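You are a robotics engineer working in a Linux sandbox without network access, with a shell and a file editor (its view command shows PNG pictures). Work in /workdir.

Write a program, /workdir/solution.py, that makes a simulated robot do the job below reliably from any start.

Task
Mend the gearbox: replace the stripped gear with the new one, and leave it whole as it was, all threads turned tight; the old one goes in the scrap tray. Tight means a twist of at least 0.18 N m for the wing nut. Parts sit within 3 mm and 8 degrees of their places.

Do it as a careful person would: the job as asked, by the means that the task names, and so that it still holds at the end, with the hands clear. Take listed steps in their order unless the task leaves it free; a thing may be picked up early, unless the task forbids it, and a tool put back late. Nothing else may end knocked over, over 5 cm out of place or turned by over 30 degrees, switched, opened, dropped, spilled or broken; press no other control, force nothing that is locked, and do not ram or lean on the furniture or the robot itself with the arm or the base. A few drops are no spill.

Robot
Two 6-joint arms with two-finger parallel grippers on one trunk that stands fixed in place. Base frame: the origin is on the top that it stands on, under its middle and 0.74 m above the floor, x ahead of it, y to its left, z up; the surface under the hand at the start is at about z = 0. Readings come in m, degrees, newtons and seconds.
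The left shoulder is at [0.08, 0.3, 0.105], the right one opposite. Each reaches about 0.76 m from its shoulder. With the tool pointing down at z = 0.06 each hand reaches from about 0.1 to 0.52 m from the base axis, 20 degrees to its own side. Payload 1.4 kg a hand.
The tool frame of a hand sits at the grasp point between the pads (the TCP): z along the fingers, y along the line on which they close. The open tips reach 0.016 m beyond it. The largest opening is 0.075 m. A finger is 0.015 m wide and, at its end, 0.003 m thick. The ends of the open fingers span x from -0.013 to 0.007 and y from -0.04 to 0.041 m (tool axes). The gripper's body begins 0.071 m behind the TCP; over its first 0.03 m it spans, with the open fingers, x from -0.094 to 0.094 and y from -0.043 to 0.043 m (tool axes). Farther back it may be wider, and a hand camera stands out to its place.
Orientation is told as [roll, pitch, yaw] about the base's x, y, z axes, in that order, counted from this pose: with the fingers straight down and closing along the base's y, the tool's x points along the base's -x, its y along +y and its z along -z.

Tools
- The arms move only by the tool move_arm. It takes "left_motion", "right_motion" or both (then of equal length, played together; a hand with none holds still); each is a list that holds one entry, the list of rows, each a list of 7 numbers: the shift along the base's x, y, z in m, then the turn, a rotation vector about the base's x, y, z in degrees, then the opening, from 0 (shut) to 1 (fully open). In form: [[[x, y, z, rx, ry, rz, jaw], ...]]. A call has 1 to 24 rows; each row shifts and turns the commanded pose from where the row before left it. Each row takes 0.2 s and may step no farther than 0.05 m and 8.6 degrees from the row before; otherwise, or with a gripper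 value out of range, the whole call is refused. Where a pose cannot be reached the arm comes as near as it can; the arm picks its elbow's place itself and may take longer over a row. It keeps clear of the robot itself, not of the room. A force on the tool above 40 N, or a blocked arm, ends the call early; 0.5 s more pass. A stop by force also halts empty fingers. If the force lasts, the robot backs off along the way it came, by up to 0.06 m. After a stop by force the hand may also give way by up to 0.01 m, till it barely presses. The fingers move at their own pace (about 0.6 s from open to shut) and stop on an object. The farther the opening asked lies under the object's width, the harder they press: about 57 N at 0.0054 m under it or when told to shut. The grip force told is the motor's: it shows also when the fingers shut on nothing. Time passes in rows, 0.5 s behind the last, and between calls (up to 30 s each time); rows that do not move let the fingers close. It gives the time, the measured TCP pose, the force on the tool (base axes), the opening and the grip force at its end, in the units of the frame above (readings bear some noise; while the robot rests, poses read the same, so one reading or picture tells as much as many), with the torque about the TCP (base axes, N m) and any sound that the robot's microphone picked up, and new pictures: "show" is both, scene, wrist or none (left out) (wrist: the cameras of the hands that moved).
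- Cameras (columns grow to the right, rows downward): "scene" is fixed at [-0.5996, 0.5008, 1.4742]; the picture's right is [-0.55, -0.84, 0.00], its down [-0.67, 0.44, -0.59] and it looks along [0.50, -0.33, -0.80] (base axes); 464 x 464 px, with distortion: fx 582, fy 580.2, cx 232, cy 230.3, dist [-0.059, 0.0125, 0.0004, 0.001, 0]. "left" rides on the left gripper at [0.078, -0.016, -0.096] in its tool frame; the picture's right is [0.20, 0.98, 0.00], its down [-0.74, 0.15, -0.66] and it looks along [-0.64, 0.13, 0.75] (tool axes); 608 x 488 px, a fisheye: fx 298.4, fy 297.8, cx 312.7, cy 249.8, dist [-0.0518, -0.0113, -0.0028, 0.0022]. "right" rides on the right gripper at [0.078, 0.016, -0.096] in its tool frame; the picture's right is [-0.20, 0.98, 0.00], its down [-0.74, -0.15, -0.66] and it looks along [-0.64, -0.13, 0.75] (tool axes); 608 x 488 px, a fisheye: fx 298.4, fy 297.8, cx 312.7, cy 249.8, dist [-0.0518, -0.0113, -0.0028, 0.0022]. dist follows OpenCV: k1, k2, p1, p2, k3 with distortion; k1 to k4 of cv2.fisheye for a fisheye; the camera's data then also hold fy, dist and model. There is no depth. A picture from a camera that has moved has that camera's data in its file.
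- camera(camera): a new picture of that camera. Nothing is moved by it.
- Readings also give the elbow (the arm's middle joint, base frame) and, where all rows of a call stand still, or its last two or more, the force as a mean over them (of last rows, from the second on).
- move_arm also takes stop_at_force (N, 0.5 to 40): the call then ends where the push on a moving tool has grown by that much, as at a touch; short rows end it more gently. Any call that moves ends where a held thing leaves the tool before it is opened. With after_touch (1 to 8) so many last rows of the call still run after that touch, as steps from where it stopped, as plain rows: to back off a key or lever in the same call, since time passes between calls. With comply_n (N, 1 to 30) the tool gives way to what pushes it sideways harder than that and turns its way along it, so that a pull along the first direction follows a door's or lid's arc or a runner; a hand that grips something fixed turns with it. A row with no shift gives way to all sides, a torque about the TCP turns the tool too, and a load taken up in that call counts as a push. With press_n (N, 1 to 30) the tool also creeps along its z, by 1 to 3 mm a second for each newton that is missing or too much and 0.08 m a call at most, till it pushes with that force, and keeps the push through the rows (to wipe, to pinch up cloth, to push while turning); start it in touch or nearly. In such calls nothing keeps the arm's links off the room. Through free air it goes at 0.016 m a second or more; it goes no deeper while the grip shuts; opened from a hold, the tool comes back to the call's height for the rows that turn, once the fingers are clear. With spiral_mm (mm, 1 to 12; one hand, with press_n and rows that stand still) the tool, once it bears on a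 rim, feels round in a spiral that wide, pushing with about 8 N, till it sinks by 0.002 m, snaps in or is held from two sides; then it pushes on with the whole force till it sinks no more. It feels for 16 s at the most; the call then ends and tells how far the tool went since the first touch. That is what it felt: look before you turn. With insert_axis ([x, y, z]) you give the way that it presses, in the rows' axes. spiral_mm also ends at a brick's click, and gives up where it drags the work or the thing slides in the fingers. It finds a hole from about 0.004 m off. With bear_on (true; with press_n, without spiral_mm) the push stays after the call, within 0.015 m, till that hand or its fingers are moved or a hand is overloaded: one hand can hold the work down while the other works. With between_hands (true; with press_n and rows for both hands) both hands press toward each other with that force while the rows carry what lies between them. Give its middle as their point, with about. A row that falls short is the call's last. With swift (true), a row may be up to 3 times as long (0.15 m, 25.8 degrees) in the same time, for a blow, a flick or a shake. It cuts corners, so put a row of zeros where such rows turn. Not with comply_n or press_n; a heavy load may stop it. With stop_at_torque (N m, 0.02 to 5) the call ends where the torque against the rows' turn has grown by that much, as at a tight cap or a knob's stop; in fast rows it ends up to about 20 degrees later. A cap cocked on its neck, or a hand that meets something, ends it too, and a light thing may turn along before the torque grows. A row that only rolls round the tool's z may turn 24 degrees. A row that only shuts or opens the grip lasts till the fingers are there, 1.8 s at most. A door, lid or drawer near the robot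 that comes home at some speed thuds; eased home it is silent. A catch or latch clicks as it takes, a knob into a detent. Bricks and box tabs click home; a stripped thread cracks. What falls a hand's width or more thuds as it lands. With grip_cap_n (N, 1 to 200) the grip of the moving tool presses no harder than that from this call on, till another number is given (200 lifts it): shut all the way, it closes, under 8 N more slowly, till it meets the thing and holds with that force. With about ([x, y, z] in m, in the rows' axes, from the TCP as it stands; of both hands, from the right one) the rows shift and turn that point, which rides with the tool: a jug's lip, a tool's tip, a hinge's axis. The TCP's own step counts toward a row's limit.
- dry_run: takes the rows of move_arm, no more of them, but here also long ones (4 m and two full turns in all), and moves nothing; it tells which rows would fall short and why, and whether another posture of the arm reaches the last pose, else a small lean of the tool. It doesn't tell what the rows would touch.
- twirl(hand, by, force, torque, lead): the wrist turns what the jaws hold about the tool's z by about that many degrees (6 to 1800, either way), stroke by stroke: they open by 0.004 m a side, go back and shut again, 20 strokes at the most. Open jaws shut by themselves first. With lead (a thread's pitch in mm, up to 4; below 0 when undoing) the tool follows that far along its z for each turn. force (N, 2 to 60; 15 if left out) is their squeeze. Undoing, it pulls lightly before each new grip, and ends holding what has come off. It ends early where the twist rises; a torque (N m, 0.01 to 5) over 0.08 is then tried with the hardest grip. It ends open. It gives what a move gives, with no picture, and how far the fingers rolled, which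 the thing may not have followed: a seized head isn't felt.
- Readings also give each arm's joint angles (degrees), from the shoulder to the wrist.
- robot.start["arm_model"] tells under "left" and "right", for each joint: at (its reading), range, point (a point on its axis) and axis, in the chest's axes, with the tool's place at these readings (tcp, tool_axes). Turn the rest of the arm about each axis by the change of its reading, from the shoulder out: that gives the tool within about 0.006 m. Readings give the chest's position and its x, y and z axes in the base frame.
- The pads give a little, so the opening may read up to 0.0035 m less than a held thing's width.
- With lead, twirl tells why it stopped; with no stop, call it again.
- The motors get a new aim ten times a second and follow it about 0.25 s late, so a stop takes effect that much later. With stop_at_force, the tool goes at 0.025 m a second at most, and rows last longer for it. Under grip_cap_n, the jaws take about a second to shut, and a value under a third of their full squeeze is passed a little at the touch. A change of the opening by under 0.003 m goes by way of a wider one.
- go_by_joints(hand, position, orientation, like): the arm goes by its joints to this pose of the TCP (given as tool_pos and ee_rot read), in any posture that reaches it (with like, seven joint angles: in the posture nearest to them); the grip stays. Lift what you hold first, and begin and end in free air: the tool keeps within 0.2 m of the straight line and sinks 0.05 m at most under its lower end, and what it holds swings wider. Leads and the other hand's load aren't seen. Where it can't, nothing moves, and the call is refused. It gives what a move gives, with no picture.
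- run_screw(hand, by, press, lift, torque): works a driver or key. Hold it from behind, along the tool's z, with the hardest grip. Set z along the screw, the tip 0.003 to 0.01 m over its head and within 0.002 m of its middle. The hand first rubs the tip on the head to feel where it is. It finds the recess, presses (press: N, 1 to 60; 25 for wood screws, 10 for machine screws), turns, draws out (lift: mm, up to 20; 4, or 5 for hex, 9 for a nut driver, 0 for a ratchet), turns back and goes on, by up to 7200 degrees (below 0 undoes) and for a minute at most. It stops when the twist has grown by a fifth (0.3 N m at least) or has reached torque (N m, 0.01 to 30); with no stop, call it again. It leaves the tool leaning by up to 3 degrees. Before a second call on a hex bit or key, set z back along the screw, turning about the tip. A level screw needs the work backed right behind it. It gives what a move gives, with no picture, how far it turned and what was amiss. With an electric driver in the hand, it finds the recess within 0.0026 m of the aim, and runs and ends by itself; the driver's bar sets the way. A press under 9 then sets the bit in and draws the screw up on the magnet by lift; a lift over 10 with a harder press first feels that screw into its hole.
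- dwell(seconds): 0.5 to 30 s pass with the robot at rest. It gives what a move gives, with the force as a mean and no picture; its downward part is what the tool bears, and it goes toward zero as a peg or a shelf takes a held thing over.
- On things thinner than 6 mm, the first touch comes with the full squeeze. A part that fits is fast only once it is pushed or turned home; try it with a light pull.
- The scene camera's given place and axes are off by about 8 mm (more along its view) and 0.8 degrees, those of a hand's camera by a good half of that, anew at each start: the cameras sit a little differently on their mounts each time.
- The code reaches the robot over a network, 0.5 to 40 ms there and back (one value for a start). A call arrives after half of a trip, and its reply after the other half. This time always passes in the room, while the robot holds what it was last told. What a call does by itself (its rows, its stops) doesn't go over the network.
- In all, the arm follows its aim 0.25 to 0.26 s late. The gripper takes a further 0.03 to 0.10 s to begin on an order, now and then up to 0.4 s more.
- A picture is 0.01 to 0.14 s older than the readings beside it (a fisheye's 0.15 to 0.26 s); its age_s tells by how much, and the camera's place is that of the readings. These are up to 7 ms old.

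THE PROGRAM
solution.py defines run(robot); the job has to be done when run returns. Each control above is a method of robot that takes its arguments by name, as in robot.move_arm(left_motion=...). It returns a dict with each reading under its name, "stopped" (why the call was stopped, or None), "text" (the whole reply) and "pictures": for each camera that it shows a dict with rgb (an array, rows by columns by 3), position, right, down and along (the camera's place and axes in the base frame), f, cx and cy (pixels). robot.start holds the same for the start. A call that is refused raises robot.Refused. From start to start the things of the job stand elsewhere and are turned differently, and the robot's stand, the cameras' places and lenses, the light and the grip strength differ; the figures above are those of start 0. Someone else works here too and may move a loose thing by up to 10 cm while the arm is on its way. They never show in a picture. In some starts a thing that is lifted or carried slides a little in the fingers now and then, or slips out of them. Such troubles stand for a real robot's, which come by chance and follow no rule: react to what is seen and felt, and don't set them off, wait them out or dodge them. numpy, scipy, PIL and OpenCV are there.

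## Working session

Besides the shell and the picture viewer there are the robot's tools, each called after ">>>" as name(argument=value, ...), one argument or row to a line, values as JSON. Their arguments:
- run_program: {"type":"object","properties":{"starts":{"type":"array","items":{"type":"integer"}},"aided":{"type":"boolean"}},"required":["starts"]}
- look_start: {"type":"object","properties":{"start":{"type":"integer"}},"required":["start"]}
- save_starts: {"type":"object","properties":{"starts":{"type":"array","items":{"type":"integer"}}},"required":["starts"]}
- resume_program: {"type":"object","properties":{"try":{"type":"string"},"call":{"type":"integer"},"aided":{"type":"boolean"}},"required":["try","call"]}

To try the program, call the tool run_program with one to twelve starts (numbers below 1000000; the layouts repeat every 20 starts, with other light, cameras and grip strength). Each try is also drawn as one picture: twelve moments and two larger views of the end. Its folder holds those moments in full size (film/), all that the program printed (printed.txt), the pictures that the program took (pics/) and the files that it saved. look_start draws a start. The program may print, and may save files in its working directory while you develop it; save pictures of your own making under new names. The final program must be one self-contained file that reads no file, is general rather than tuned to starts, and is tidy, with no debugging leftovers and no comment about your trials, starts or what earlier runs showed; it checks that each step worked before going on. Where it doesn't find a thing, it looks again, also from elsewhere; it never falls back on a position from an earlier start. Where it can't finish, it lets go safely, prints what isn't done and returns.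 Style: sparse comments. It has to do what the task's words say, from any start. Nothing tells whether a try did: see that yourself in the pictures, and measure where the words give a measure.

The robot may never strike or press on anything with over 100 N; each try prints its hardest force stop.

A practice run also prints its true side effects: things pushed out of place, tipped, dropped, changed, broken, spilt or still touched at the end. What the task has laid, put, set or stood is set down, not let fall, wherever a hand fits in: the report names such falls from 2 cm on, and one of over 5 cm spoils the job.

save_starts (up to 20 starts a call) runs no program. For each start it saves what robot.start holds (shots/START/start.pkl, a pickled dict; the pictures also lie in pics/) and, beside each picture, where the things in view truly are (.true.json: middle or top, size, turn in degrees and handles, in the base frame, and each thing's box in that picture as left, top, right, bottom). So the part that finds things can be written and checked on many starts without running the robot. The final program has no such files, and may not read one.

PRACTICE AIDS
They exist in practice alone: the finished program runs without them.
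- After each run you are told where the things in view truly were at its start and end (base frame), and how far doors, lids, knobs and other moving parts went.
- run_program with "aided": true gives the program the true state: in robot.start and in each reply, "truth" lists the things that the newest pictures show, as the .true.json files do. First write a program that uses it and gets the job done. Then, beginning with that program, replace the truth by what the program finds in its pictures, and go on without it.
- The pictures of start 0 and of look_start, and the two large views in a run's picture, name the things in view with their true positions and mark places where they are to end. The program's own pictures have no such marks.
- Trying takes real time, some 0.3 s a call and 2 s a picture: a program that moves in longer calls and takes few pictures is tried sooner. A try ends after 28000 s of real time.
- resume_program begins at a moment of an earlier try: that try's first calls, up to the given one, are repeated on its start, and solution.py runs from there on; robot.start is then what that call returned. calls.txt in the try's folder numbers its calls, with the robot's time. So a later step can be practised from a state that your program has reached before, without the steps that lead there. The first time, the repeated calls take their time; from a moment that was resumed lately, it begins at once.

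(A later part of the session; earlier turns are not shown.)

View /tmp/m.png

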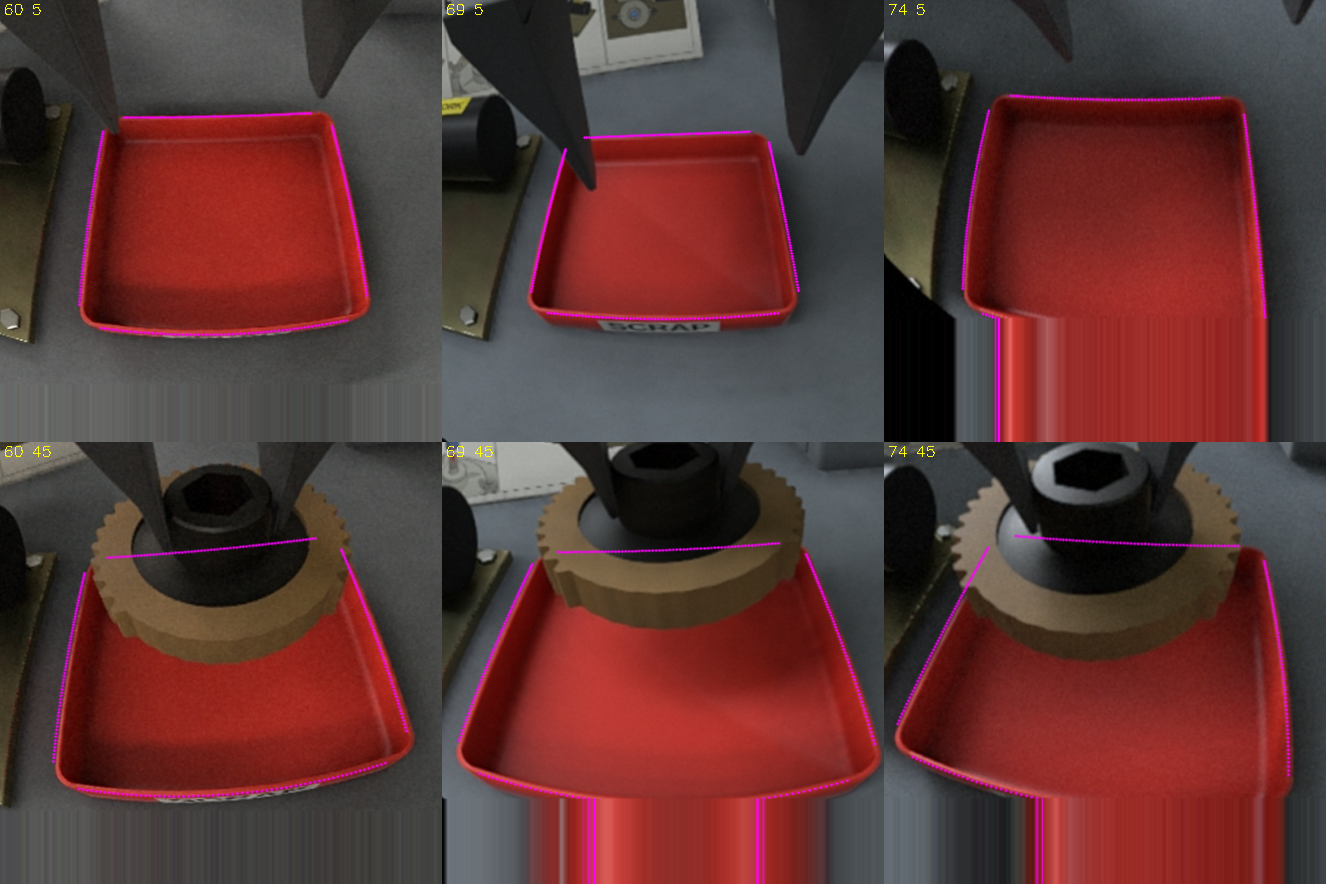

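```bash
cd /workdir; wc -l src/*.py; cat src/e_arm.py
```

```text
  153 src/a_geo.py
  209 src/b_see.py
  160 src/c_shapes.py
  142 src/d_find.py
  305 src/e_arm.py
  591 src/f_job.py
 1560 total
# ---------------------------------------------------------------- the arms

class Trouble(Exception):
    pass


class Lost(Trouble):
    pass


class Arm:
    """Moves a hand in the world frame, learning from its camera how far the readings are off.

    The filter's state: the base's pose, each joint's offset, gain and flex, the camera's mount,
    and a local error that fades as the arm moves on.
    """
    FLEX = np.array([-.36, -.07, -.06, -.13, -.15, -.41])
    FRICTION = np.array([.3, .78, .98, .62, .55, .5]) * DEG
    STIFFNESS = np.array([80., 80, 80, 5, 5, 5])
    SCATTER = np.array([.15, .15, .15, .2, .2, .25]) * DEG
    SLOWNESS = np.array([0, 0, 0, .45, .45, .45])
    LOCAL = spread(.0005, .14)

    def __init__(self, robot, side, gearbox):
        self.robot, self.side, self.chain = robot, side, Chain(robot.start, side)
        self.world = inv(gearbox)
        self.base = apply(self.world, self.chain.points[0] * [1, 1, 0])
        self.mount, self.outward = mount(side), 1 if side == 'left' else -1
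        self.x = np.zeros(36)
        self.P = np.diag(np.r_[.02, .02, .005, np.array([.6, 1.2, 2.5, 1, 1, 1, 3.5, 1.5, 1.5]) * DEG,
                               [.006] * 3, [.012] * 3, np.abs(self.FLEX) * .4, [.0015] * 3, [.25 * DEG] * 3, [0] * 6] ** 2)
        self.P[30:, 30:] = self.LOCAL
        self.drag = np.c_[np.zeros(6), self.FRICTION]
        self.drag_cov = np.array([np.diag([.6 * DEG, .2 * f]) ** 2 for f in self.FRICTION])
        self.jaw, self.aim, self.load = 1., None, 0.
        self.held, self.hold = None, None
        self.read(robot.start)
        self.q_start, self.q_seen = self.q, self.q
        self.senses = np.sign(self.chain.axes[:, 2])

    def read(self, reply):
        s = self.side
        self.reply, self.width = reply, reply[s + '_width']
        R = Rotation.from_euler('xyz', reply[s + '_ee_rot'], degrees=True).as_matrix() @ DOWN
        self.reading = frame(R, reply[s + '_tool_pos'])
        q = np.radians(reply[s + '_joint angles'])[Chain.JOINTS]
        fine = self.chain.solve(self.reading, q)
        self.q = q if fine is None else fine
        if self.aim is None:
            self.aim, self.q_aim = self.reading, self.q
        self.lag = np.clip(self.q_aim - self.q, -4 * DEG, 4 * DEG)

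    @property
    def flex(self):
        return self.FLEX + self.x[18:24]

    def fade(self, q):
        return np.exp(-np.abs(q - self.q_seen).max() / (25 * DEG))

    def camera_at(self, q, lag, x):
        true_q = q + x[6:12] + x[12:18] * (q - self.q_start) + (self.FLEX + x[18:24]) * lag
        return exp(x[:6]) @ self.world @ self.chain.pose(true_q) @ exp(x[30:] * self.fade(q)) @ self.mount @ exp(x[24:30])

    def tool_at(self, q, lag):
        return self.camera_at(q, lag, self.x) @ inv(self.mount)

    @property
    def tool(self):
        return self.tool_at(self.q, self.lag)

    def joints_for(self, T, q, lag=0.):
        for _ in range(3):
            q = self.chain.solve(self.chain.pose(q) @ inv(self.tool_at(q, lag)) @ T, q)
            if q is None:
                return None
        return q

    def room(self, T):
        """How far the joints stay from their limits at this pose; below zero where it is out of reach."""
        bearing = self.bearing(T[:3, 3])
        q = self.joints_for(T, self.q_start + self.senses * [bearing - yaw_of(self.world), 0, 0, 0, 0, wrap(heading(T) - bearing)])
        return -1. if q is None else self.chain.room(q) - 2.5 * DEG

    def passes(self, poses):
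        """Whether the arm gets through these poses without meeting a limit or the robot's body."""
        rows, last, q = [], self.aim, self.q
        for T in poses[::-(len(poses) // 20 + 1)][::-1]:
            q = self.joints_for(T, q)
            if q is None or self.chain.room(q) < DEG:
                return False
            S = self.chain.pose(q + self.lead(q))
            rows.append([*(S - last)[:3, 3].tolist(), *np.degrees(rotvec(S[:3, :3] @ last[:3, :3].T)).tolist(), 1.])
            last = S
        return 'fall short' not in self.robot.dry_run(**{self.side + '_motion': [rows]})['text']

    def bearing(self, p):
        return np.arctan2(p[1] - self.base[1], p[0] - self.base[0])

    def polar(self, r, bearing, z):
        return self.base + [r * np.cos(bearing), r * np.sin(bearing), z]

    def facing(self, p, tilt=0., spin=0.):
        """The pose at p with the fingers tilted away from the arm's base."""
        return hand(p, self.bearing(p) + spin, tilt)

    def leaning(self, T):
        """The pose with the fingers leaned outward as far as it takes to be within reach."""
        a = self.bearing(T[:3, 3])
        for lean in np.arange(0, 46, 2) * DEG:
            S = frame(rot([lean * np.sin(a), -lean * np.cos(a), 0]) @ T[:3, :3], T[:3, 3])
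            if self.room(S) > 0:
                return S
        raise Trouble(f'the {self.side} hand cannot reach {np.round(T[:3, 3], 3)}')

    # seeing

    def snap(self):
        view = View(self.robot.camera(camera=self.side)['pictures'][self.side])
        for body in Fingers(self.width).bodies():
            view.block(apply(inv(self.mount), body))
        view.T = self.camera_at(self.q, self.lag, self.x)
        dev_view(self, view)  # dev
        return view

    def measure_mount(self, picture):
        nominal = mount(self.side)
        cov = adjoint(nominal) @ spread([.004, .004, .007], .5) @ adjoint(nominal).T
        fits = [Fit(View(picture), Fingers(self.width), inv(nominal), cov, sigmas=(8, 4, 2, 1.2, 1.2),
                    start=frame(p=[0, 0, dz]) @ inv(nominal)) for dz in (0, -.008, .008)]
        best = max(fits, key=lambda f: f.score)
        self.mount = inv(best.C)
        return best.score

    def locate(self, view, shape, others=(), search=False):
        """Corrects the view's pose, and the arm's model, by the gearbox in the picture."""
        fade = self.fade(self.q)
        self.x[30:] *= fade
        self.P[30:] *= fade
        self.P[:, 30:] *= fade
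        self.P[30:, 30:] += self.LOCAL * (1.02 - fade ** 2)
        self.q_seen = self.q
        C0 = inv(self.camera_at(self.q, self.lag, self.x))
        H = np.transpose([log(inv(C0) @ inv(self.camera_at(self.q, self.lag, self.x + d))) for d in np.eye(36) * 1e-4]) / 1e-4
        cov = H @ self.P @ H.T
        if search:
            turns = np.tile(np.eye(4), (31 * 31 * 5, 1, 1))
            turns[:, :3, :3] = Rotation.from_rotvec(grid(span(15, 1), span(15, 1), span(5, 2.5)), degrees=True).as_matrix()
            C, _ = match_gearbox(view, yellowness(view), turns @ C0)
            fits = [Fit(view, shape, C0, cov, others, (10, 7, 4, 2, 1.5, 1.2), frame(p=[0, 0, dz]) @ C) for dz in (0, -.012, .012)]
        else:
            fits = [Fit(view, shape, C0, cov, others, s) for s in ((3, 2, 1.2), (8, 5, 3, 2, 1.2))]
        fit = max(fits, key=lambda f: f.score)
        dev_fit('box', view, fit, inv(C0) @ fit.C)  # dev
        if fit.score < .4 or fit.count < 40:
            return False
        info = fit.info @ np.linalg.inv(np.eye(6) + spread(.0001, .04) @ fit.info)
        seen = log(inv(C0) @ fit.C)
        gain = self.P @ H.T @ np.linalg.inv(cov)
        self.x += gain @ seen
        self.P -= gain @ (cov - np.linalg.inv(np.linalg.inv(cov) + info)) @ gain.T
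        self.P = (self.P + self.P.T) / 2
        for _ in range(2):
            self.x += gain @ (seen - log(inv(C0) @ inv(self.camera_at(self.q, self.lag, self.x))))
        view.T = inv(fit.C)
        return True

    # moving

    def send(self, aims, hold=0, opening=None, **options):
        """Runs through these joint aims, one row each, after setting the fingers. False if stopped short."""
        rows, last = [], self.aim
        if opening is not None:
            self.jaw = float(np.clip(opening / .075, 0, 1))
            rows.append([0.] * 6 + [self.jaw])
        for q in aims:
            q = np.clip(q, *(self.chain.limits + [.2 * DEG, -.2 * DEG]).T)
            T = self.chain.pose(q)
            shift, turn = T[:3, 3] - last[:3, 3], np.degrees(rotvec(T[:3, :3] @ last[:3, :3].T))
            n = int(max(norm(shift) / .049, norm(turn) / 8.5) / (3 if options.get('swift') else 1)) + 1
            rows += [[*(shift / n).tolist(), *(turn / n).tolist(), self.jaw]] * n
            last, self.q_aim = T, q
        self.aim = last
        rows += [[0.] * 6 + [self.jaw]] * hold
        for i in range(0, len(rows), 24):
            reply = self.robot.move_arm(**{self.side + '_motion': [rows[i:i + 24]]}, **options)
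            short = bool(reply['stopped']) or any('out of reach' in key for key in reply)
            if short:
                self.aim = None
            self.read(reply)
            short and dev_note('SHORT', brief(reply, self.side))  # dev
            if self.held and self.width < self.held.width - .004:
                raise Lost(f'the {self.held.name} has slipped out of the fingers')
            if short:
                return False
        return True

    def lead(self, q, way=0., press=0.):
        """How far each joint's aim has to be from q to bear the load, press down and move that way."""
        lever = self.chain.walk(q + self.x[6:12])[1][2]
        return self.drag[:, 0] + way * self.drag[:, 1] + lever * (self.load - press) / self.STIFFNESS

    def learn(self, way, missing, distance, speed):
        """Updates each joint's bias and friction by what a free move has fallen short."""
        self.drag_cov[:, 0, 0] += (.05 * DEG) ** 2 + min(.01 * distance, .3 * DEG) ** 2
        for j in np.flatnonzero(way):
            h, P = np.array([1, way[j]]), self.drag_cov[j]
            s = h @ P @ h + self.SCATTER[j] ** 2 + (.1 * speed[j]) ** 2
            gain = P @ h / s
            self.drag[j] += gain * np.clip(missing[j], -2.5 * s ** .5, 2.5 * s ** .5)
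            P -= np.outer(gain, gain) * s

    def move(self, *poses, step=.03, hold=1, free=True, press=0., **options):
        """Moves straight from pose to pose. free: nothing touches, so what is missing at the end is friction."""
        last, path = self.tool, [self.q]
        for T in poses:
            d = log(inv(last) @ T)
            n = int(max(norm(d[:3]) / step, norm(d[3:]) / (step * 220 * DEG))) + 1
            for t in np.arange(1, n + 1) / n:
                path.append(self.joints_for(blend(last, T, t), path[-1]))
                if path[-1] is None or self.chain.room(path[-1]) < .3 * DEG:
                    raise Trouble(f'the {self.side} hand cannot reach {np.round(T[:3, 3], 3)}')
            last = T
        path = np.array(path)
        path[0] += self.flex * self.lag
        turns = np.array([path[min(i + 2, len(path) - 1)] - path[max(0, min(i, len(path) - 4))] for i in range(len(path) - 1)])
        ways = np.sign(turns) * (np.abs(turns) > .1 * DEG)
        leads = np.array([self.lead(q, way, press) for q, way in zip(path[1:], ways)])
        goals = path[1:] - self.flex * leads
        ahead = np.vstack([(path[2:] - path[:-2]) / 2 * self.SLOWNESS, np.zeros(6)])
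        done = self.send(goals + leads + ahead, hold, **options)
        dev_note('move', len(goals), np.degrees(goals[-1] - self.q).round(2), (self.error(poses[-1]) * [1e3, 1e3, 1e3, 57.3, 57.3, 57.3]).round(1), self.reply[self.side + '_force'], self.reply.get('heard', ''))  # dev
        if done and free:
            self.learn(ways[-1], goals[-1] - self.q, norm(path[-1, :4] - path[0, :4]), path[-1] - path[-2])
        return done

    def route(self, T, floor):
        """Poses that swing round the arm's base to T, keeping the TCP above floor(p) on the way."""
        start = self.tool
        ends = np.array([[norm((S[:3, 3] - self.base)[:2]), self.bearing(S[:3, 3]), S[2, 3]] for S in (start, T)])
        spins = [wrap(heading(S) - a) for S, a in zip((start, T), ends[:, 1])]
        untwisted = [S @ frame(S[:3, :3].T @ rot([0, 0, -a - s]) @ S[:3, :3]) for S, a, s in zip((start, T), ends[:, 1], spins)]
        count = int(max(norm((T - start)[:2, 3]) / .028, abs(spins[1] - spins[0]) / (15 * DEG))) + 2
        poses = []
        for t in np.linspace(0, 1, count):
            r, a, z = ends[0] + t * (ends[1] - ends[0])
            p = self.polar(r, a, z)
            p[2] = max(z, floor(p))
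            R = rot([0, 0, a + spins[0] + t * (spins[1] - spins[0])]) @ blend(*untwisted, t)[:3, :3]
            poses.append(self.leaning(frame(R, p)))
        rising = [self.leaning(blend(start, poses[0], t)) for t in (.33, .67)] if poses[0][2, 3] > start[2, 3] + .02 else []
        sinking = [self.leaning(blend(poses[-1], T, t)) for t in (.33, .67)] if poses[-1][2, 3] > T[2, 3] + .02 else []
        return [*rising, *poses, *sinking, T]

    def error(self, T):
        here = self.tool
        return np.r_[T[:3, 3] - here[:3, 3], rotvec(T[:3, :3] @ here[:3, :3].T)]

    def settle(self, T, within=.0007, tries=6, height=.8):
        """Closes in on a pose. Each joint that moves stops a little at random, so as few as possible do."""
        weight = np.array([1, 1, height, .025, .025, .04])
        for _ in range(tries):
            e = self.error(T) * weight
            dev_note('settle', (self.error(T) * [1e3, 1e3, 1e3, 57.3, 57.3, 57.3]).round(1))  # dev
            if norm(e) < within:
                return True
            J = self.world_jacobian() * weight[:, None]
            e -= J @ (self.flex * (self.lead(self.q) - self.lag))
            options = []
            for use in grid(*[(0, 1)] * 6)[1:]:
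                d = np.linalg.lstsq(J * use, e, rcond=1e-6)[0] * use
                options.append((norm(J @ d - e) ** 2 + norm(J * use * self.SCATTER) ** 2, d))
            d = min(options, key=lambda option: option[0])[1]
            way = np.sign(d)
            goal = self.q + d - self.flex * way * self.drag[:, 1]
            self.send([goal + self.lead(goal, way)], 1)
            self.learn(way, goal - self.q, 0, d)
        return norm(self.error(T) * weight) < 2 * within

    def world_jacobian(self):
        R = self.world[:3, :3]
        J = self.chain.walk(self.q + self.x[6:12])[1]
        return np.vstack([R @ J[:3], R @ J[3:]])

    def dip(self, T, above, below, within=.0006):
        """Goes down through T from above it to below it, by the shoulder alone for a true aim."""
        q = self.joints_for(T, self.q)
        if q is None:
            raise Trouble(f'the {self.side} hand cannot reach {np.round(T[:3, 3], 3)}')
        rise = np.eye(6)[1] / self.chain.walk(q)[1][2, 1]
        self.settle(self.tool_at(q + rise * above, 0.), within, height=.4)
        start, way = self.q + self.flex * (self.lag - self.lead(self.q)), -np.sign(rise)
        depth = self.tool[2, 3] - T[2, 3] + below
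        goals = [start - rise * d for d in np.linspace(0, depth, int(depth / .003) + 2)[1:]]
        done = self.send([q + self.lead(q, way) for q in goals], 1)
        dev_note('dip', (self.error(T) * [1e3, 1e3, 1e3, 57.3, 57.3, 57.3]).round(1), self.reply[self.side + '_force'], self.reply.get('heard', ''))  # dev
        return done

    def rest(self, hold=0, **options):
        """Takes the strain off the joints."""
        return self.send([self.q + self.lead(self.q)], hold, **options)

    def grip(self, opening, **options):
        return self.send([], opening=opening, **options)
```

```bash
cd /workdir; cat src/f_job.py
```

```text
# ---------------------------------------------------------------- the job

TIGHT = .38
NUT_TILT = 12 * DEG
WORK_AREA = (-.33, .12), (-.56, .62)


def centred(hold):
    """A part's pose in the tool's frame as the flat pads make it: with its axis midway between them."""
    return frame(rot([-hold[1, 2], 0, 0]) @ hold[:3, :3], hold[:3, 3] * [1, 0, 1])


def inside(box, p):
    """How far a point lies inside a rectangle; below zero outside it."""
    (x0, x1), (y0, y1) = box
    return min(p[0] - x0, x1 - p[0], p[1] - y0, y1 - p[1])


class Job:
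    def __init__(self, robot):
        self.robot, self.arms, self.views, self.tray, self.kept_free = robot, {}, [], None, None
        self.cap, self.cover = Cap('cap', place(z=.092)), Cover('cover', place(z=.056))
        self.nuts = [Nut(f'{name} wing nut', place(*at, .0637)) for name, at in zip(('first', 'second'), STUDS)]
        self.bearing = Bearing('bearing', place(z=.069))
        self.old, self.new = Gear('stripped gear', place(z=.033)), Gear('new gear', place(z=.033))
        self.mounted, self.loose = [self.old, self.bearing, self.cover, *self.nuts, self.cap], []

    # looking

    def gearbox(self, but=None):
        parts = [part for part in self.mounted if part is not but]
        return Gearbox([part for part in parts if self.cover not in parts or not isinstance(part, (Gear, Bearing))])

    def look(self, arm, search=False):
        """Takes a picture; measures from it what the hand holds and where the hand is."""
        view, others = arm.snap(), []
        if arm.held:
            if not isinstance(arm.held, Nut):
                self.measure_hold(arm, view)
            others = [Placed(arm.held, inv(arm.mount) @ arm.hold)]
        view.located = arm.locate(view, self.gearbox(), others, search)
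        return view

    def measure_hold(self, arm, view):
        part, to_part = arm.held, adjoint(inv(arm.hold) @ frame(p=PAD))
        cov = to_part @ spread([.002, .0004, .002], [1, 4, 3]) @ to_part.T
        if not part.period:
            cov[5], cov[:, 5], cov[5, 5] = 0, 0, 1e-8
        C0 = inv(arm.mount) @ centred(arm.hold)
        others = [Placed(Shaft(), inv(view.T))]
        fit = max((Fit(view, part, C0, cov, others, s) for s in ((2, 1.2, 1.2), (8, 5, 3, 2, 1.2))), key=lambda f: f.score)
        dev_fit('held', view, fit, inv(C0) @ fit.C)  # dev
        if fit.score > .35:
            arm.hold = arm.mount @ fit.C

    def calibrate(self, arm):
        arm.measure_mount(self.robot.start['pictures'][arm.side])
        distance, toward = norm(arm.base), arm.bearing([0, 0])
        arm.move(arm.facing(arm.base + (arm.tool[:3, 3] - arm.base) * [.8, .8, 0] + .17 * UP, 12 * DEG))
        found = 0
        for short, turn, z, tilt, spin in [(.09, 0, .19, 15, 0), (.08, 10, .17, 10, -30), (.08, -10, .17, 10, 30), (.02, 0, .17, 22, 0)] * 2:
            p = arm.polar(min(distance - short, .38), toward + turn * DEG, z)
            arm.move(arm.leaning(arm.facing(p, tilt * DEG, spin * DEG)), hold=2)
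            found += self.look(arm, search=not found).located
            if found == 4:
                return
        raise Trouble(f'the {arm.side} camera does not make out the gearbox')

    def aside(self, arm, r, degrees, z=0.):
        """The point at distance r from the arm's base, that many degrees to its own side."""
        return arm.polar(r, arm.outward * degrees * DEG + yaw_of(arm.world), z)

    def survey(self, arm):
        for r, degrees in ((.22, -50), (.26, -10), (.26, 30), (.24, 70)):
            p = self.aside(arm, r, degrees, .15)
            if inside(WORK_AREA, p) > 0:
                self.go(arm, arm.facing(p, 5 * DEG))
                self.views.append(self.look(arm))

    def seek(self, view, part, near, reach):
        """Updates a loose part's pose if the view shows it."""
        twins = [other.pose[:2, 3] for other in self.loose if other is not part and type(other) is type(part)]
        fit = find_part(view, part, near, reach, [Placed(self.gearbox(), inv(view.T))], twins)
        dev_fit(part.name, view, fit, view.T @ fit.C)  # dev
        if fit.score < .45 or fit.count < 50:
            return False
        T = view.T @ fit.C
        turn = wrap(yaw_of(T) - yaw_of(part.pose), part.period) if part.period else 0
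        part.pose = place(*T[:3, 3], yaw_of(part.pose) + turn)
        return True

    def search(self, arm, part):
        """Looks over the arm's side of the table, first where the part was last."""
        near = part.pose[:2, 3]
        above = arm.polar(np.clip(norm(near - arm.base[:2]), .16, .4), arm.bearing(near), .12)
        spots = [self.aside(arm, r, degrees, .15) for r, degrees in grid((.19, .29), np.arange(-50, 101, 30))]
        for p in [above] + sorted(spots, key=lambda p: norm(p[:2] - near)):
            if inside(WORK_AREA, p) > -.02:
                self.go(arm, arm.leaning(arm.facing(p)), opening=.075)
                view = self.look(arm)
                if self.seek(view, part, near, .012) or self.seek(view, part, p[:2], .12):
                    return True
        return False

    def on_shaft(self, view, part):
        """The part's pose if the view shows it on its shaft or stud."""
        fit = find_on_shaft(view, part, [Placed(self.gearbox(but=part), inv(view.T))])
        dev_fit('shaft ' + part.name, view, fit, inv(part.seat) @ view.T @ fit.C)  # dev
        T = view.T @ fit.C
        if fit.score > .4 and fit.count > 40:
            return place(*part.seat[:2, 3], max(T[2, 3], part.seat[2, 3]), yaw_of(T))

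    def spot_tray(self, view, near, reach):
        middle, score = find_tray(view, near, reach)
        dev_note('tray', middle, round(score, 2))  # dev
        return middle if score > .2 else None

    # getting about

    def route(self, arm, T, higher=0.):
        hang = arm.tool[2, 3] - (arm.tool @ arm.hold)[2, 3] if arm.held else .016
        margin = .095 + (arm.held.radius if arm.held else .03)

        def floor(p):
            away = min(norm(p[:2]), norm(p[:2] - [.07, -.14]) + .04) - margin
            return hang + higher + np.clip(.134 - away, .05, .134)

        return arm.route(T, floor)

    def go(self, arm, T, **options):
        """Travels to a pose, clear of the gearbox, the other hand and what lies on the table."""
        for other in self.arms.values():
            if other is not arm and norm(other.tool[:2, 3] - T[:2, 3]) < .3:
                self.withdraw(other)
        if not any(arm.move(*self.route(arm, T, higher), step=.04, **options) for higher in (0, .03)):
            raise Trouble(f'the {arm.side} hand is held up on its way')

    def withdraw(self, arm):
        self.go(arm, arm.facing(self.aside(arm, .24, 25, .15), 8 * DEG))

    def nearest(self, p):
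        return min(self.arms.values(), key=lambda arm: norm(arm.base[:2] - p[:2]) - .01 * arm.outward)

    def obstacles(self, but=None):
        """Upright cylinders (x, y, radius, height) that the hands keep out of."""
        out = [(*arm.base[:2], .06, .16) for arm in self.arms.values()] + [(*self.pole, .07, 1.)]
        out += [(0, 0, .062, .088), (0, 0, .015, .125), *[(*at, .02, .085) for at in STUDS], (.07, .03, .025, .06)]
        out += [(.07, y, .04, .085) for y in (-.09, -.125, -.16)]
        out += [(*part.pose[:2, 3], part.radius, part.pose[2, 3] + part.height) for part in self.loose if part is not but]
        return np.array(out + ([] if self.tray is None or but is self.old else [(*self.tray, .105, .03)]))

    def clearance(self, T, part):
        """How far the open hand stays from everything but the part."""
        half = part.opening / 2
        X = apply(T, np.vstack([corners((-.006, .007), (-half - .003, half + .003), [.016]),
                                corners((-.03, .007), (-half - .008, half + .008), [-.012]),
                                corners((-.053, .007), (-half - .02, half + .02), [-.04]),
                                corners([-.093], (-half - .02, 0, half + .02), [-.057]),
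                                corners((0, .05), (-.045, 0, .045), [-.071]), corners([.1], (-.035, 0, .035), (-.071, -.11))]))
        x, y, r, h = self.obstacles(part).T[:, :, None]
        return np.maximum(np.hypot(X[:, 0] - x, X[:, 1] - y) - r, X[:, 2] - h).min()

    def choose(self, arm, part, options):
        """Of (cost, pose) pairs, the cheapest pose that leaves the hand room and that the arm can get to."""
        rated = [(cost - min(self.clearance(T, part), .015), T) for cost, T in options
                 if abs(wrap(heading(T) - arm.bearing(T[:3, 3]))) < 110 * DEG and arm.room(raised(T, .005)) > 0]
        for _, T in sorted(rated, key=lambda option: option[0]):
            inward = frame(p=arm.base - arm.polar(.005, arm.bearing(T[:3, 3]), .003)) @ T
            if self.clearance(T, part) > 0 and arm.passes([*self.route(arm, arm.leaning(raised(T, .04))), T, inward]):
                return T

    def stance(self, arm, part):
        """The heading and the least tilt with which the arm can carry a part up and down the shaft."""
        if isinstance(part, Nut):
            return 90 * DEG, NUT_TILT
        yaw = 0. if part is self.cover else arm.bearing([0, 0])
        for tilt in np.arange(0, 36) * DEG:
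            if arm.room(place(z=SHAFT_TOP + .014) @ part.grasp(yaw, tilt)) > (.5 + .4 * part.weight) * DEG:
                return yaw, tilt
        raise Trouble(f'the {arm.side} hand cannot reach the shaft')

    # taking and leaving

    def close_on(self, arm, part, T):
        arm.settle(T, .001, 3)
        arm.rest(opening=0)
        if abs(arm.width - part.width) > .003:
            arm.grip(part.opening)
            return False
        self.take(arm, part)
        return True

    def take(self, arm, part):
        arm.held, arm.hold = part, centred(inv(arm.tool) @ part.pose)
        for group in (self.mounted, self.loose):
            if part in group:
                group.remove(part)

    def let_go(self, arm, rise):
        part, arm.load = arm.held, 0.
        arm.rest()
        part.pose, arm.held = arm.tool @ arm.hold, None
        arm.grip(part.opening)
        arm.move(arm.leaning(raised(arm.tool, rise)), step=.012, free=False)

    def take_off(self, arm, part):
        """Draws a part up off the shaft."""
        z = part.pose[2, 3]
        T = place(z=z) @ part.grasp(*self.stance(arm, part))
        self.go(arm, arm.leaning(raised(T, max(.035, .137 - z - part.tip))), opening=part.opening)
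        self.look(arm)
        for _ in range(3):
            arm.move(T, step=.012)
            self.look(arm)
            if self.close_on(arm, part, T):
                break
            arm.move(arm.leaning(raised(T, .03)), step=.012)
        else:
            raise Trouble(f'the fingers do not get hold of the {part.name}')
        self.look(arm)
        arm.load = part.weight
        for extra in (0, .005, .012):
            arm.move(arm.leaning(raised(T, SHAFT_TOP + .013 + extra - z)), step=.008, free=False)
            self.look(arm)
            if (arm.tool @ arm.hold)[2, 3] > SHAFT_TOP + .006:
                return
        raise Trouble(f'the {part.name} does not come off the shaft')

    def free_spots(self, arm, part):
        """Places on the table or the plate where the part can wait, the best first."""
        things = self.obstacles(part)[:, :3]
        if self.kept_free is not None and part is not self.cover and self.cover in self.mounted:
            things = np.vstack([things, [*self.kept_free[:2], self.cover.radius]])
        spots = []
        for r, degrees in grid(np.arange(.18, .39, .02), np.arange(-60, 121, 5)):
            p = self.aside(arm, r, degrees)
            edge = inside(PLATE, p)
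            p[2] = PLATE_TOP * (edge > 0)
            gap = min((np.hypot(*(things[:, :2] - p[:2]).T) - things[:, 2]).min(), abs(edge) + .015) - max(part.radius, .03)
            if gap > .02 and inside(WORK_AREA, p) > 0 and WORK_AREA[0][0] + part.radius < p[0] < 0:
                spots.append((.5 * norm(p) - 2 * min(gap, .06) + abs(r - .29) + 3 * max(0, .22 - r) + 10 * p[2], p))
        return (p for _, p in sorted(spots, key=lambda spot: spot[0]) if self.is_clear(p, part.radius + .012))

    def is_clear(self, spot, radius):
        for view in sorted(self.views, key=lambda view: norm(view.T[:3, 3] + .2 * view.T[:3, 2] - spot))[:3]:
            edges = clutter(view, spot, radius)
            if edges is not None:
                return edges < .45
        return False

    def upright(self, arm, p, facing):
        """The tool's pose that has the held part stand upright at p, with the hand at about that heading."""
        T = place(*p) @ inv(arm.hold)
        return place(*p, wrap(facing - heading(T))) @ inv(arm.hold)

    def set_down(self, arm, p):
        part = arm.held
        T = self.choose(arm, part, [(abs(spin) * 1e-4, self.upright(arm, p, arm.bearing(p) + spin * DEG)) for spin in span(60, 20)])
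        if T is None:
            return False
        self.go(arm, arm.leaning(raised(T, .025)))
        self.look(arm)
        arm.move(raised(self.upright(arm, p, heading(T)), -.005), step=.005, free=False)
        if (arm.tool @ arm.hold)[2, 3] > p[2] + .012:
            return False
        self.let_go(arm, .05)
        self.loose.append(part)
        self.seek(self.look(arm), part, p, .015)
        return True

    def park(self, arm):
        if not any(self.set_down(arm, spot) for spot in self.free_spots(arm, arm.held)):
            raise Trouble(f'there is no room for the {arm.held.name}')

    def scrap(self, arm):
        moved = False
        for _ in range(4):
            self.go(arm, arm.leaning(self.upright(arm, [*self.tray, .08], arm.bearing(self.tray))))
            view = self.look(arm)
            for solid in arm.held.solids:
                rims = np.vstack([circle(solid.r0, z, step=.02)[0] for z in (solid.z0, solid.z1)])
                view.block(apply(inv(arm.mount) @ arm.hold, rims))
            seen = self.spot_tray(view, self.tray, .12)
            if seen is None:
                continue
            there = norm(seen - self.tray) < .025
            if moved or not there:
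                self.tray, moved = seen, True
            if there and self.set_down(arm, np.r_[self.tray, .004]):
                return
        raise Trouble('the stripped gear does not go into the tray')

    def best_grasp(self, arm, part, yaw, tilt):
        options = []
        for turn in np.arange(0, 2 * np.pi - 1e-6, part.period or 15 * DEG):
            T = part.pose @ part.grasp(yaw + turn, tilt)
            options.append((.004 * abs(wrap(heading(T) - arm.bearing(T[:3, 3]))) if part.period else .04 * abs(wrap(turn)), T))
        return self.choose(arm, part, options)

    def pick_up(self, arm, part, T):
        """Takes a loose part at about the grasp T; False if it is not where it was or the fingers miss it."""
        grasp, was = inv(part.pose) @ T, part.pose
        self.go(arm, arm.leaning(raised(T, .04)), opening=part.opening)
        if not self.seek(self.look(arm), part, was[:2, 3], .012) or abs(wrap(yaw_of(part.pose) - yaw_of(was))) > 15 * DEG:
            return False
        if not (arm.move(raised(part.pose @ grasp, .003), step=.01) and self.seek(self.look(arm), part, part.pose[:2, 3], .006)
                and self.close_on(arm, part, part.pose @ grasp)):
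            arm.move(arm.leaning(raised(arm.tool, .05)), step=.012)
            return False
        self.look(arm)
        arm.load = part.weight
        arm.move(arm.leaning(raised(arm.tool, .035)), step=.01, free=False)
        return True

    def fetch(self, arm, part):
        """Picks a loose part up, held the way it has to be for the gearbox; if need be it is first moved to a better place."""
        yaw, tilt = self.stance(arm, part)
        for _ in range(6):
            if not self.search(arm, part):
                raise Trouble(f'the {part.name} is not to be seen')
            for other in (tilt, 0, 15 * DEG, 30 * DEG):
                T = self.best_grasp(arm, part, yaw, other)
                if T is not None:
                    break
            else:
                raise Trouble(f'the {part.name} is out of reach')
            if self.pick_up(arm, part, T):
                if other == tilt:
                    return
                self.park(arm)
        raise Trouble(f'the fingers do not get hold of the {part.name}')

    def recover(self, arm):
        """Finds out whether a part that has slipped is on the gearbox or on the table."""
        part, arm.held, arm.load = arm.held, None, 0.
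        at = arm.tool @ arm.hold
        arm.grip(part.opening)
        pose = None
        if norm(at[:2, 3] - part.seat[:2, 3]) < .03:
            self.go(arm, arm.leaning(arm.facing(part.seat[:3, 3] * [1, 1, 0] + .15 * UP, 10 * DEG)), opening=.075)
            pose = self.on_shaft(self.look(arm), part)
        part.pose = place(*at[:2, 3], 0, yaw_of(at)) if pose is None else pose
        (self.loose if pose is None else self.mounted).append(part)

    # putting together

    def over_seat(self, arm, facing, z):
        """The tool's pose that has the held part in line with its seat, its underside at height z."""
        part = arm.held
        turn = wrap(facing - heading(part.seat @ inv(arm.hold)))
        if part.period and not isinstance(part, Nut):
            turn -= wrap(turn, part.period)
        return place(*part.seat[:2, 3], z, turn) @ inv(arm.hold)

    def enter(self, arm, facing):
        """Threads the held part's bore over the end of the shaft."""
        self.go(arm, arm.leaning(self.over_seat(arm, facing, SHAFT_TOP + .013)))
        self.look(arm)
        for dx, dy in [(0, 0), (0, 0), (1, 0), (-1, 0), (0, 1), (0, -1), (2, 0), (-2, 0)]:
            arm.move(arm.leaning(self.over_seat(arm, facing, SHAFT_TOP + .006)), step=.006)
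            self.look(arm)
            arm.dip(frame(p=rot([0, 0, facing]) @ [.0012 * dx, .0012 * dy, 0]) @ self.over_seat(arm, facing, SHAFT_TOP), .004, .01)
            self.look(arm)
            dev_note('ENTER', arm.held.name, (log(arm.tool @ arm.hold) * [1e3, 1e3, 1e3, 57.3, 57.3, 57.3]).round(1))  # dev
            if (arm.tool @ arm.hold)[2, 3] < SHAFT_TOP - .004:
                return
        raise Trouble(f'the {arm.held.name} does not go on')

    def snap_home(self, arm, T, press):
        """Pushes the cap onto its catch and tries it with a light pull."""
        for force in (press, -3):
            arm.move(T, step=.005, free=False, press=force, hold=2)
        self.look(arm)
        dev_note('SNAP', (log(arm.tool @ arm.hold) * [1e3, 1e3, 1e3, 57.3, 57.3, 57.3]).round(1), arm.reply[arm.side + '_force'], tr('spline cap'))  # dev
        return (arm.tool @ arm.hold)[2, 3] < self.cap.seat[2, 3] + .002

    def put_on(self, arm):
        part = arm.held
        facing, z = self.stance(arm, part)[0], part.seat[2, 3]
        self.enter(arm, facing)
        if part.period:
            arm.move(self.over_seat(arm, facing, z + .028), step=.006, free=False)
            self.look(arm)
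            arm.settle(self.over_seat(arm, facing, z + .028), .001, 2)
        for wiggle in (0, 2, 4, 8, 16, 32):
            T = self.over_seat(arm, facing, z)
            if wiggle:
                turns = [place(yaw=s * wiggle * DEG) @ raised(T, max(0, -arm.error(T)[2] - .004)) for s in (1, -1, 0)]
                arm.move(*turns, step=.006, free=False, press=3)
            arm.move(T, step=.005, free=False, press=6 + wiggle / 2, hold=2)
            self.look(arm)
            dev_note('SEAT', part.name, (log(arm.tool @ arm.hold) * [1e3, 1e3, 1e3, 57.3, 57.3, 57.3]).round(1), arm.reply[arm.side + '_force'], tr(part.name))  # dev
            if (arm.tool @ arm.hold)[2, 3] < z + .0022 if part is not self.cap else self.snap_home(arm, T, 14 + wiggle / 2):
                self.let_go(arm, .14 - z - part.tip)
                part.pose = part.seat
                self.mounted.append(part)
                self.on_shaft(self.look(arm), part)  # dev
                return
        raise Trouble(f'the {part.name} does not go home')

    # wing nuts

    def spin(self, arm, nut):
        """The hand's heading, counted from the line from the arm's base to the nut's stud."""
        return wrap(heading(arm.tool) - arm.bearing(nut.seat[:3, 3]))

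    def at_nut(self, arm, nut, spin, z):
        """The tool's pose for a nut whose underside is at height z."""
        facing = arm.bearing(nut.seat[:3, 3]) + spin
        if arm.held:
            return self.over_seat(arm, facing, z)
        return place(*nut.seat[:2, 3], max(z, nut.seat[2, 3] + .0015)) @ nut.grasp(facing, NUT_TILT)

    def along_wings(self, arm, nut, middle):
        """The spin, within a quarter turn of middle, that has the wings between the pads."""
        return wrap(find_turn(self.look(arm), nut) + 90 * DEG - arm.bearing(nut.seat[:3, 3]) - middle, np.pi) + middle

    def swing(self, arm, nut, spin, z, step=23, **options):
        """Turns the hand about the nut's stud, step degrees to a row."""
        start = self.spin(arm, nut)
        spins = np.linspace(start, spin, int(abs(spin - start) / (step * DEG)) + 2)[1:]
        return arm.move(*[self.at_nut(arm, nut, s, z) for s in spins], step=1, swift=step > 8.5, **options)

    def regrip(self, arm, nut, spin, z):
        """Opens the fingers, swings them round and takes the nut again."""
        nut.pose = place(*nut.seat[:2, 3], z)
        arm.rest()
        for within in (.002, .001, .001, .001, .001):
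            self.swing(arm, nut, spin, z, opening=.05)
            T = self.at_nut(arm, nut, spin, z)
            if norm(arm.error(T)[:3]) > 1.5 * within:
                arm.settle(T, within, 3)
            arm.rest(opening=0)
            if abs(arm.width - nut.width) < .003:
                return
            dev_note('MISS', arm.width, (arm.error(T)[:3] * 1e3).round(1))  # dev
            z += .0015 * np.sign(arm.width - nut.width)
            arm.grip(.05)
            spin = self.along_wings(arm, nut, np.clip(spin, -15 * DEG, 15 * DEG))
        raise Trouble(f'the fingers do not get hold of the {nut.name}')

    def comes_free(self, arm, low):
        """Tries with a light pull whether the nut in the fingers, held at height low before, is off its thread."""
        arm.move(raised(arm.tool, .008), step=.003, free=False)
        dev_note('PULL', round((arm.tool[2, 3] - low) * 1000, 1), arm.reply[arm.side + '_force'], tr('wing nut'))  # dev
        return arm.tool[2, 3] > low + .0045

    def unscrew(self, arm, nut):
        z = nut.pose[2, 3]
        self.go(arm, arm.leaning(self.at_nut(arm, nut, 0, z + .04)), opening=.06)
        spin = self.along_wings(arm, nut, -15 * DEG)
        arm.move(self.at_nut(arm, nut, 0, z + .006), step=.008)
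        self.look(arm)
        for stroke in range(24):
            self.regrip(arm, nut, spin, z)
            low, hold = arm.tool[2, 3], inv(arm.tool) @ place(*nut.seat[:2, 3], z, heading(arm.tool) + 90 * DEG)
            self.swing(arm, nut, 90 * DEG, z + .009, free=False)
            dev_note('UNDO', stroke, arm.width, round((arm.tool[2, 3] - low) * 1000, 1), arm.reply[arm.side + '_force'], tr('wing nut'))  # dev
            if arm.tool[2, 3] > low + .002 and self.comes_free(arm, low + .001):
                nut.pose = arm.tool @ hold
                self.take(arm, nut)
                arm.move(arm.leaning(raised(arm.tool, .02)), step=.008, free=False)
                return
            z, spin = min(z + .0005, STUD_TOP), -90 * DEG
        raise Trouble(f'the {nut.name} does not come off')

    def start_thread(self, arm):
        nut, spin = arm.held, 15 * DEG
        for shift in (0, 0, .0015, -.0015, .003, -.003):
            self.go(arm, arm.leaning(self.at_nut(arm, nut, spin, STUD_TOP + .015)))
            self.look(arm)
            arm.move(self.at_nut(arm, nut, spin, STUD_TOP + .008), step=.006)
            self.look(arm)
            arm.dip(self.at_nut(arm, nut, spin, STUD_TOP) @ frame(p=[shift, 0, 0]), .004, .005, .0008)
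            self.swing(arm, nut, -90 * DEG, STUD_TOP - .002, 8, press=3, free=False, stop_at_torque=.25)
            if not self.comes_free(arm, arm.tool[2, 3] - .001):
                return
        raise Trouble(f'the {nut.name} does not catch the thread')

    def tighten(self, arm, nut, z, idle):
        """Turns on in small steps till the twist is enough, or the wrist is at its end."""
        for spin in np.arange(self.spin(arm, nut) - 4 * DEG, -106 * DEG, -4 * DEG):
            arm.move(self.at_nut(arm, nut, spin, z), step=1, free=False)
            twist = arm.reply[arm.side + '_moment'][2] - idle
            dev_note('TIGHT', round(twist, 2), np.degrees(arm.q_aim - arm.q)[5].round(1), round(self.spin(arm, nut) / DEG), tr('wing nut'))  # dev
            if twist > TIGHT:
                return True
        return False

    def screw_on(self, arm):
        nut = arm.held
        self.start_thread(arm)
        arm.held, nut.pose = None, nut.seat
        self.mounted.append(nut)
        z, idle, snug = STUD_TOP - .0005, [], False
        for stroke in range(24):
            self.regrip(arm, nut, min(self.spin(arm, nut) + np.pi, 95 * DEG), z)
            z = max(z - .0005, nut.seat[2, 3])
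            free = not snug and self.swing(arm, nut, -90 * DEG, z, 8, hold=0, free=False, stop_at_torque=.1)
            twist, usual = arm.reply[arm.side + '_moment'][2], np.median(idle) if len(idle) > 2 else .1
            dev_note('RUN', stroke, free, twist, arm.width, round(self.spin(arm, nut) / DEG), tr('wing nut'))  # dev
            if free and twist < usual + .1:
                idle.append(twist)
            elif self.tighten(arm, nut, z, usual):
                break
            else:
                snug = arm.reply[arm.side + '_moment'][2] > usual + .1
        else:
            raise Trouble(f'the {nut.name} does not get tight')
        arm.rest()
        arm.grip(.05)
        arm.move(arm.leaning(raised(arm.tool, .04)), step=.01, free=False)
        self.on_shaft(self.look(arm), nut)  # dev
        if stroke < 8:
            raise Trouble(f'the {nut.name} jams before it is down')

    # the whole job

    def begin(self):
        picture = self.robot.start['pictures']['scene']
        for _ in range(3):
            base = find_gearbox(View(picture), self.gearbox())
            if base is not None:
                break
            picture = self.robot.camera(camera='scene')['pictures']['scene']
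        else:
            raise Trouble('the gearbox is not to be seen')
        self.pole = inv(base)[:2, 3]
        arms = [Arm(self.robot, side, base) for side in ('right', 'left')]
        for arm in arms:
            self.arms[arm.side] = arm
            self.calibrate(arm)
            self.survey(arm)
        ahead = [(view, view.T[:2, 3] + .12 * view.T[:2, 2] / norm(view.T[:2, 2])) for view in self.views]
        self.tray, score = max((find_tray(view, near, .14) for view, near in ahead), key=lambda found: found[1])
        dev_note('tray', self.tray, score)  # dev
        if score < .2:
            raise Trouble('the scrap tray is not to be seen')
        if not (any(self.seek(view, self.new, near, .15) for view, near in ahead[::-1]) or any(self.search(arm, self.new) for arm in arms[::-1])):
            raise Trouble('the new gear is not to be seen')
        self.loose.append(self.new)
        self.kept_free = next(self.free_spots(self.nearest([0, 0]), self.cover), None)

    def handle(self, part, leave):
        """Takes the part from where it is and hands it to leave; after a slip it is taken again."""
        arm = self.nearest(self.tray if part is self.old else part.pose[:2, 3] if part is self.new else part.seat[:2, 3])
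        for _ in range(4):
            try:
                if part not in self.mounted:
                    self.fetch(arm, part)
                elif isinstance(part, Nut):
                    self.unscrew(arm, part)
                else:
                    self.take_off(arm, part)
                return leave(arm)
            except Lost:
                dev_note('LOST', part.name, arm.tool[:3, 3], arm.reply['text'][-300:]), dev_mark('lost', self)  # dev
                self.recover(arm)
        raise Trouble(f'the {part.name} keeps slipping out of the fingers')

    def steps(self):
        for part in (self.cap, *self.nuts, self.cover, self.bearing):
            yield f'take off the {part.name}', part, self.park
        yield 'scrap the stripped gear', self.old, self.scrap
        for part in (self.new, self.bearing, self.cover, *self.nuts[::-1], self.cap):
            yield f'fit the {part.name}', part, self.screw_on if isinstance(part, Nut) else self.put_on

    def stand_down(self):
        """Puts down what the hands still hold and takes them clear."""
        for arm in self.arms.values():
            try:
                if arm.held:
                    self.park(arm)
                arm.grip(.075 if arm.tool[2, 3] > .13 else max(arm.width, .05))
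                self.withdraw(arm)
            except (Trouble, self.robot.Refused) as trouble:
                print(f'The {arm.side} hand stays where it is: {trouble}.')


def run(robot):
    job = Job(robot)
    steps = list(job.steps())
    try:
        job.begin()
        while steps:
            job.handle(*steps[0][1:])
            steps.pop(0)
        print('The gearbox is mended.')
    except (Trouble, robot.Refused) as trouble:
        print(f'Stopped: {trouble}. Not done: {", ".join(step[0] for step in steps)}.')
    job.stand_down()
```

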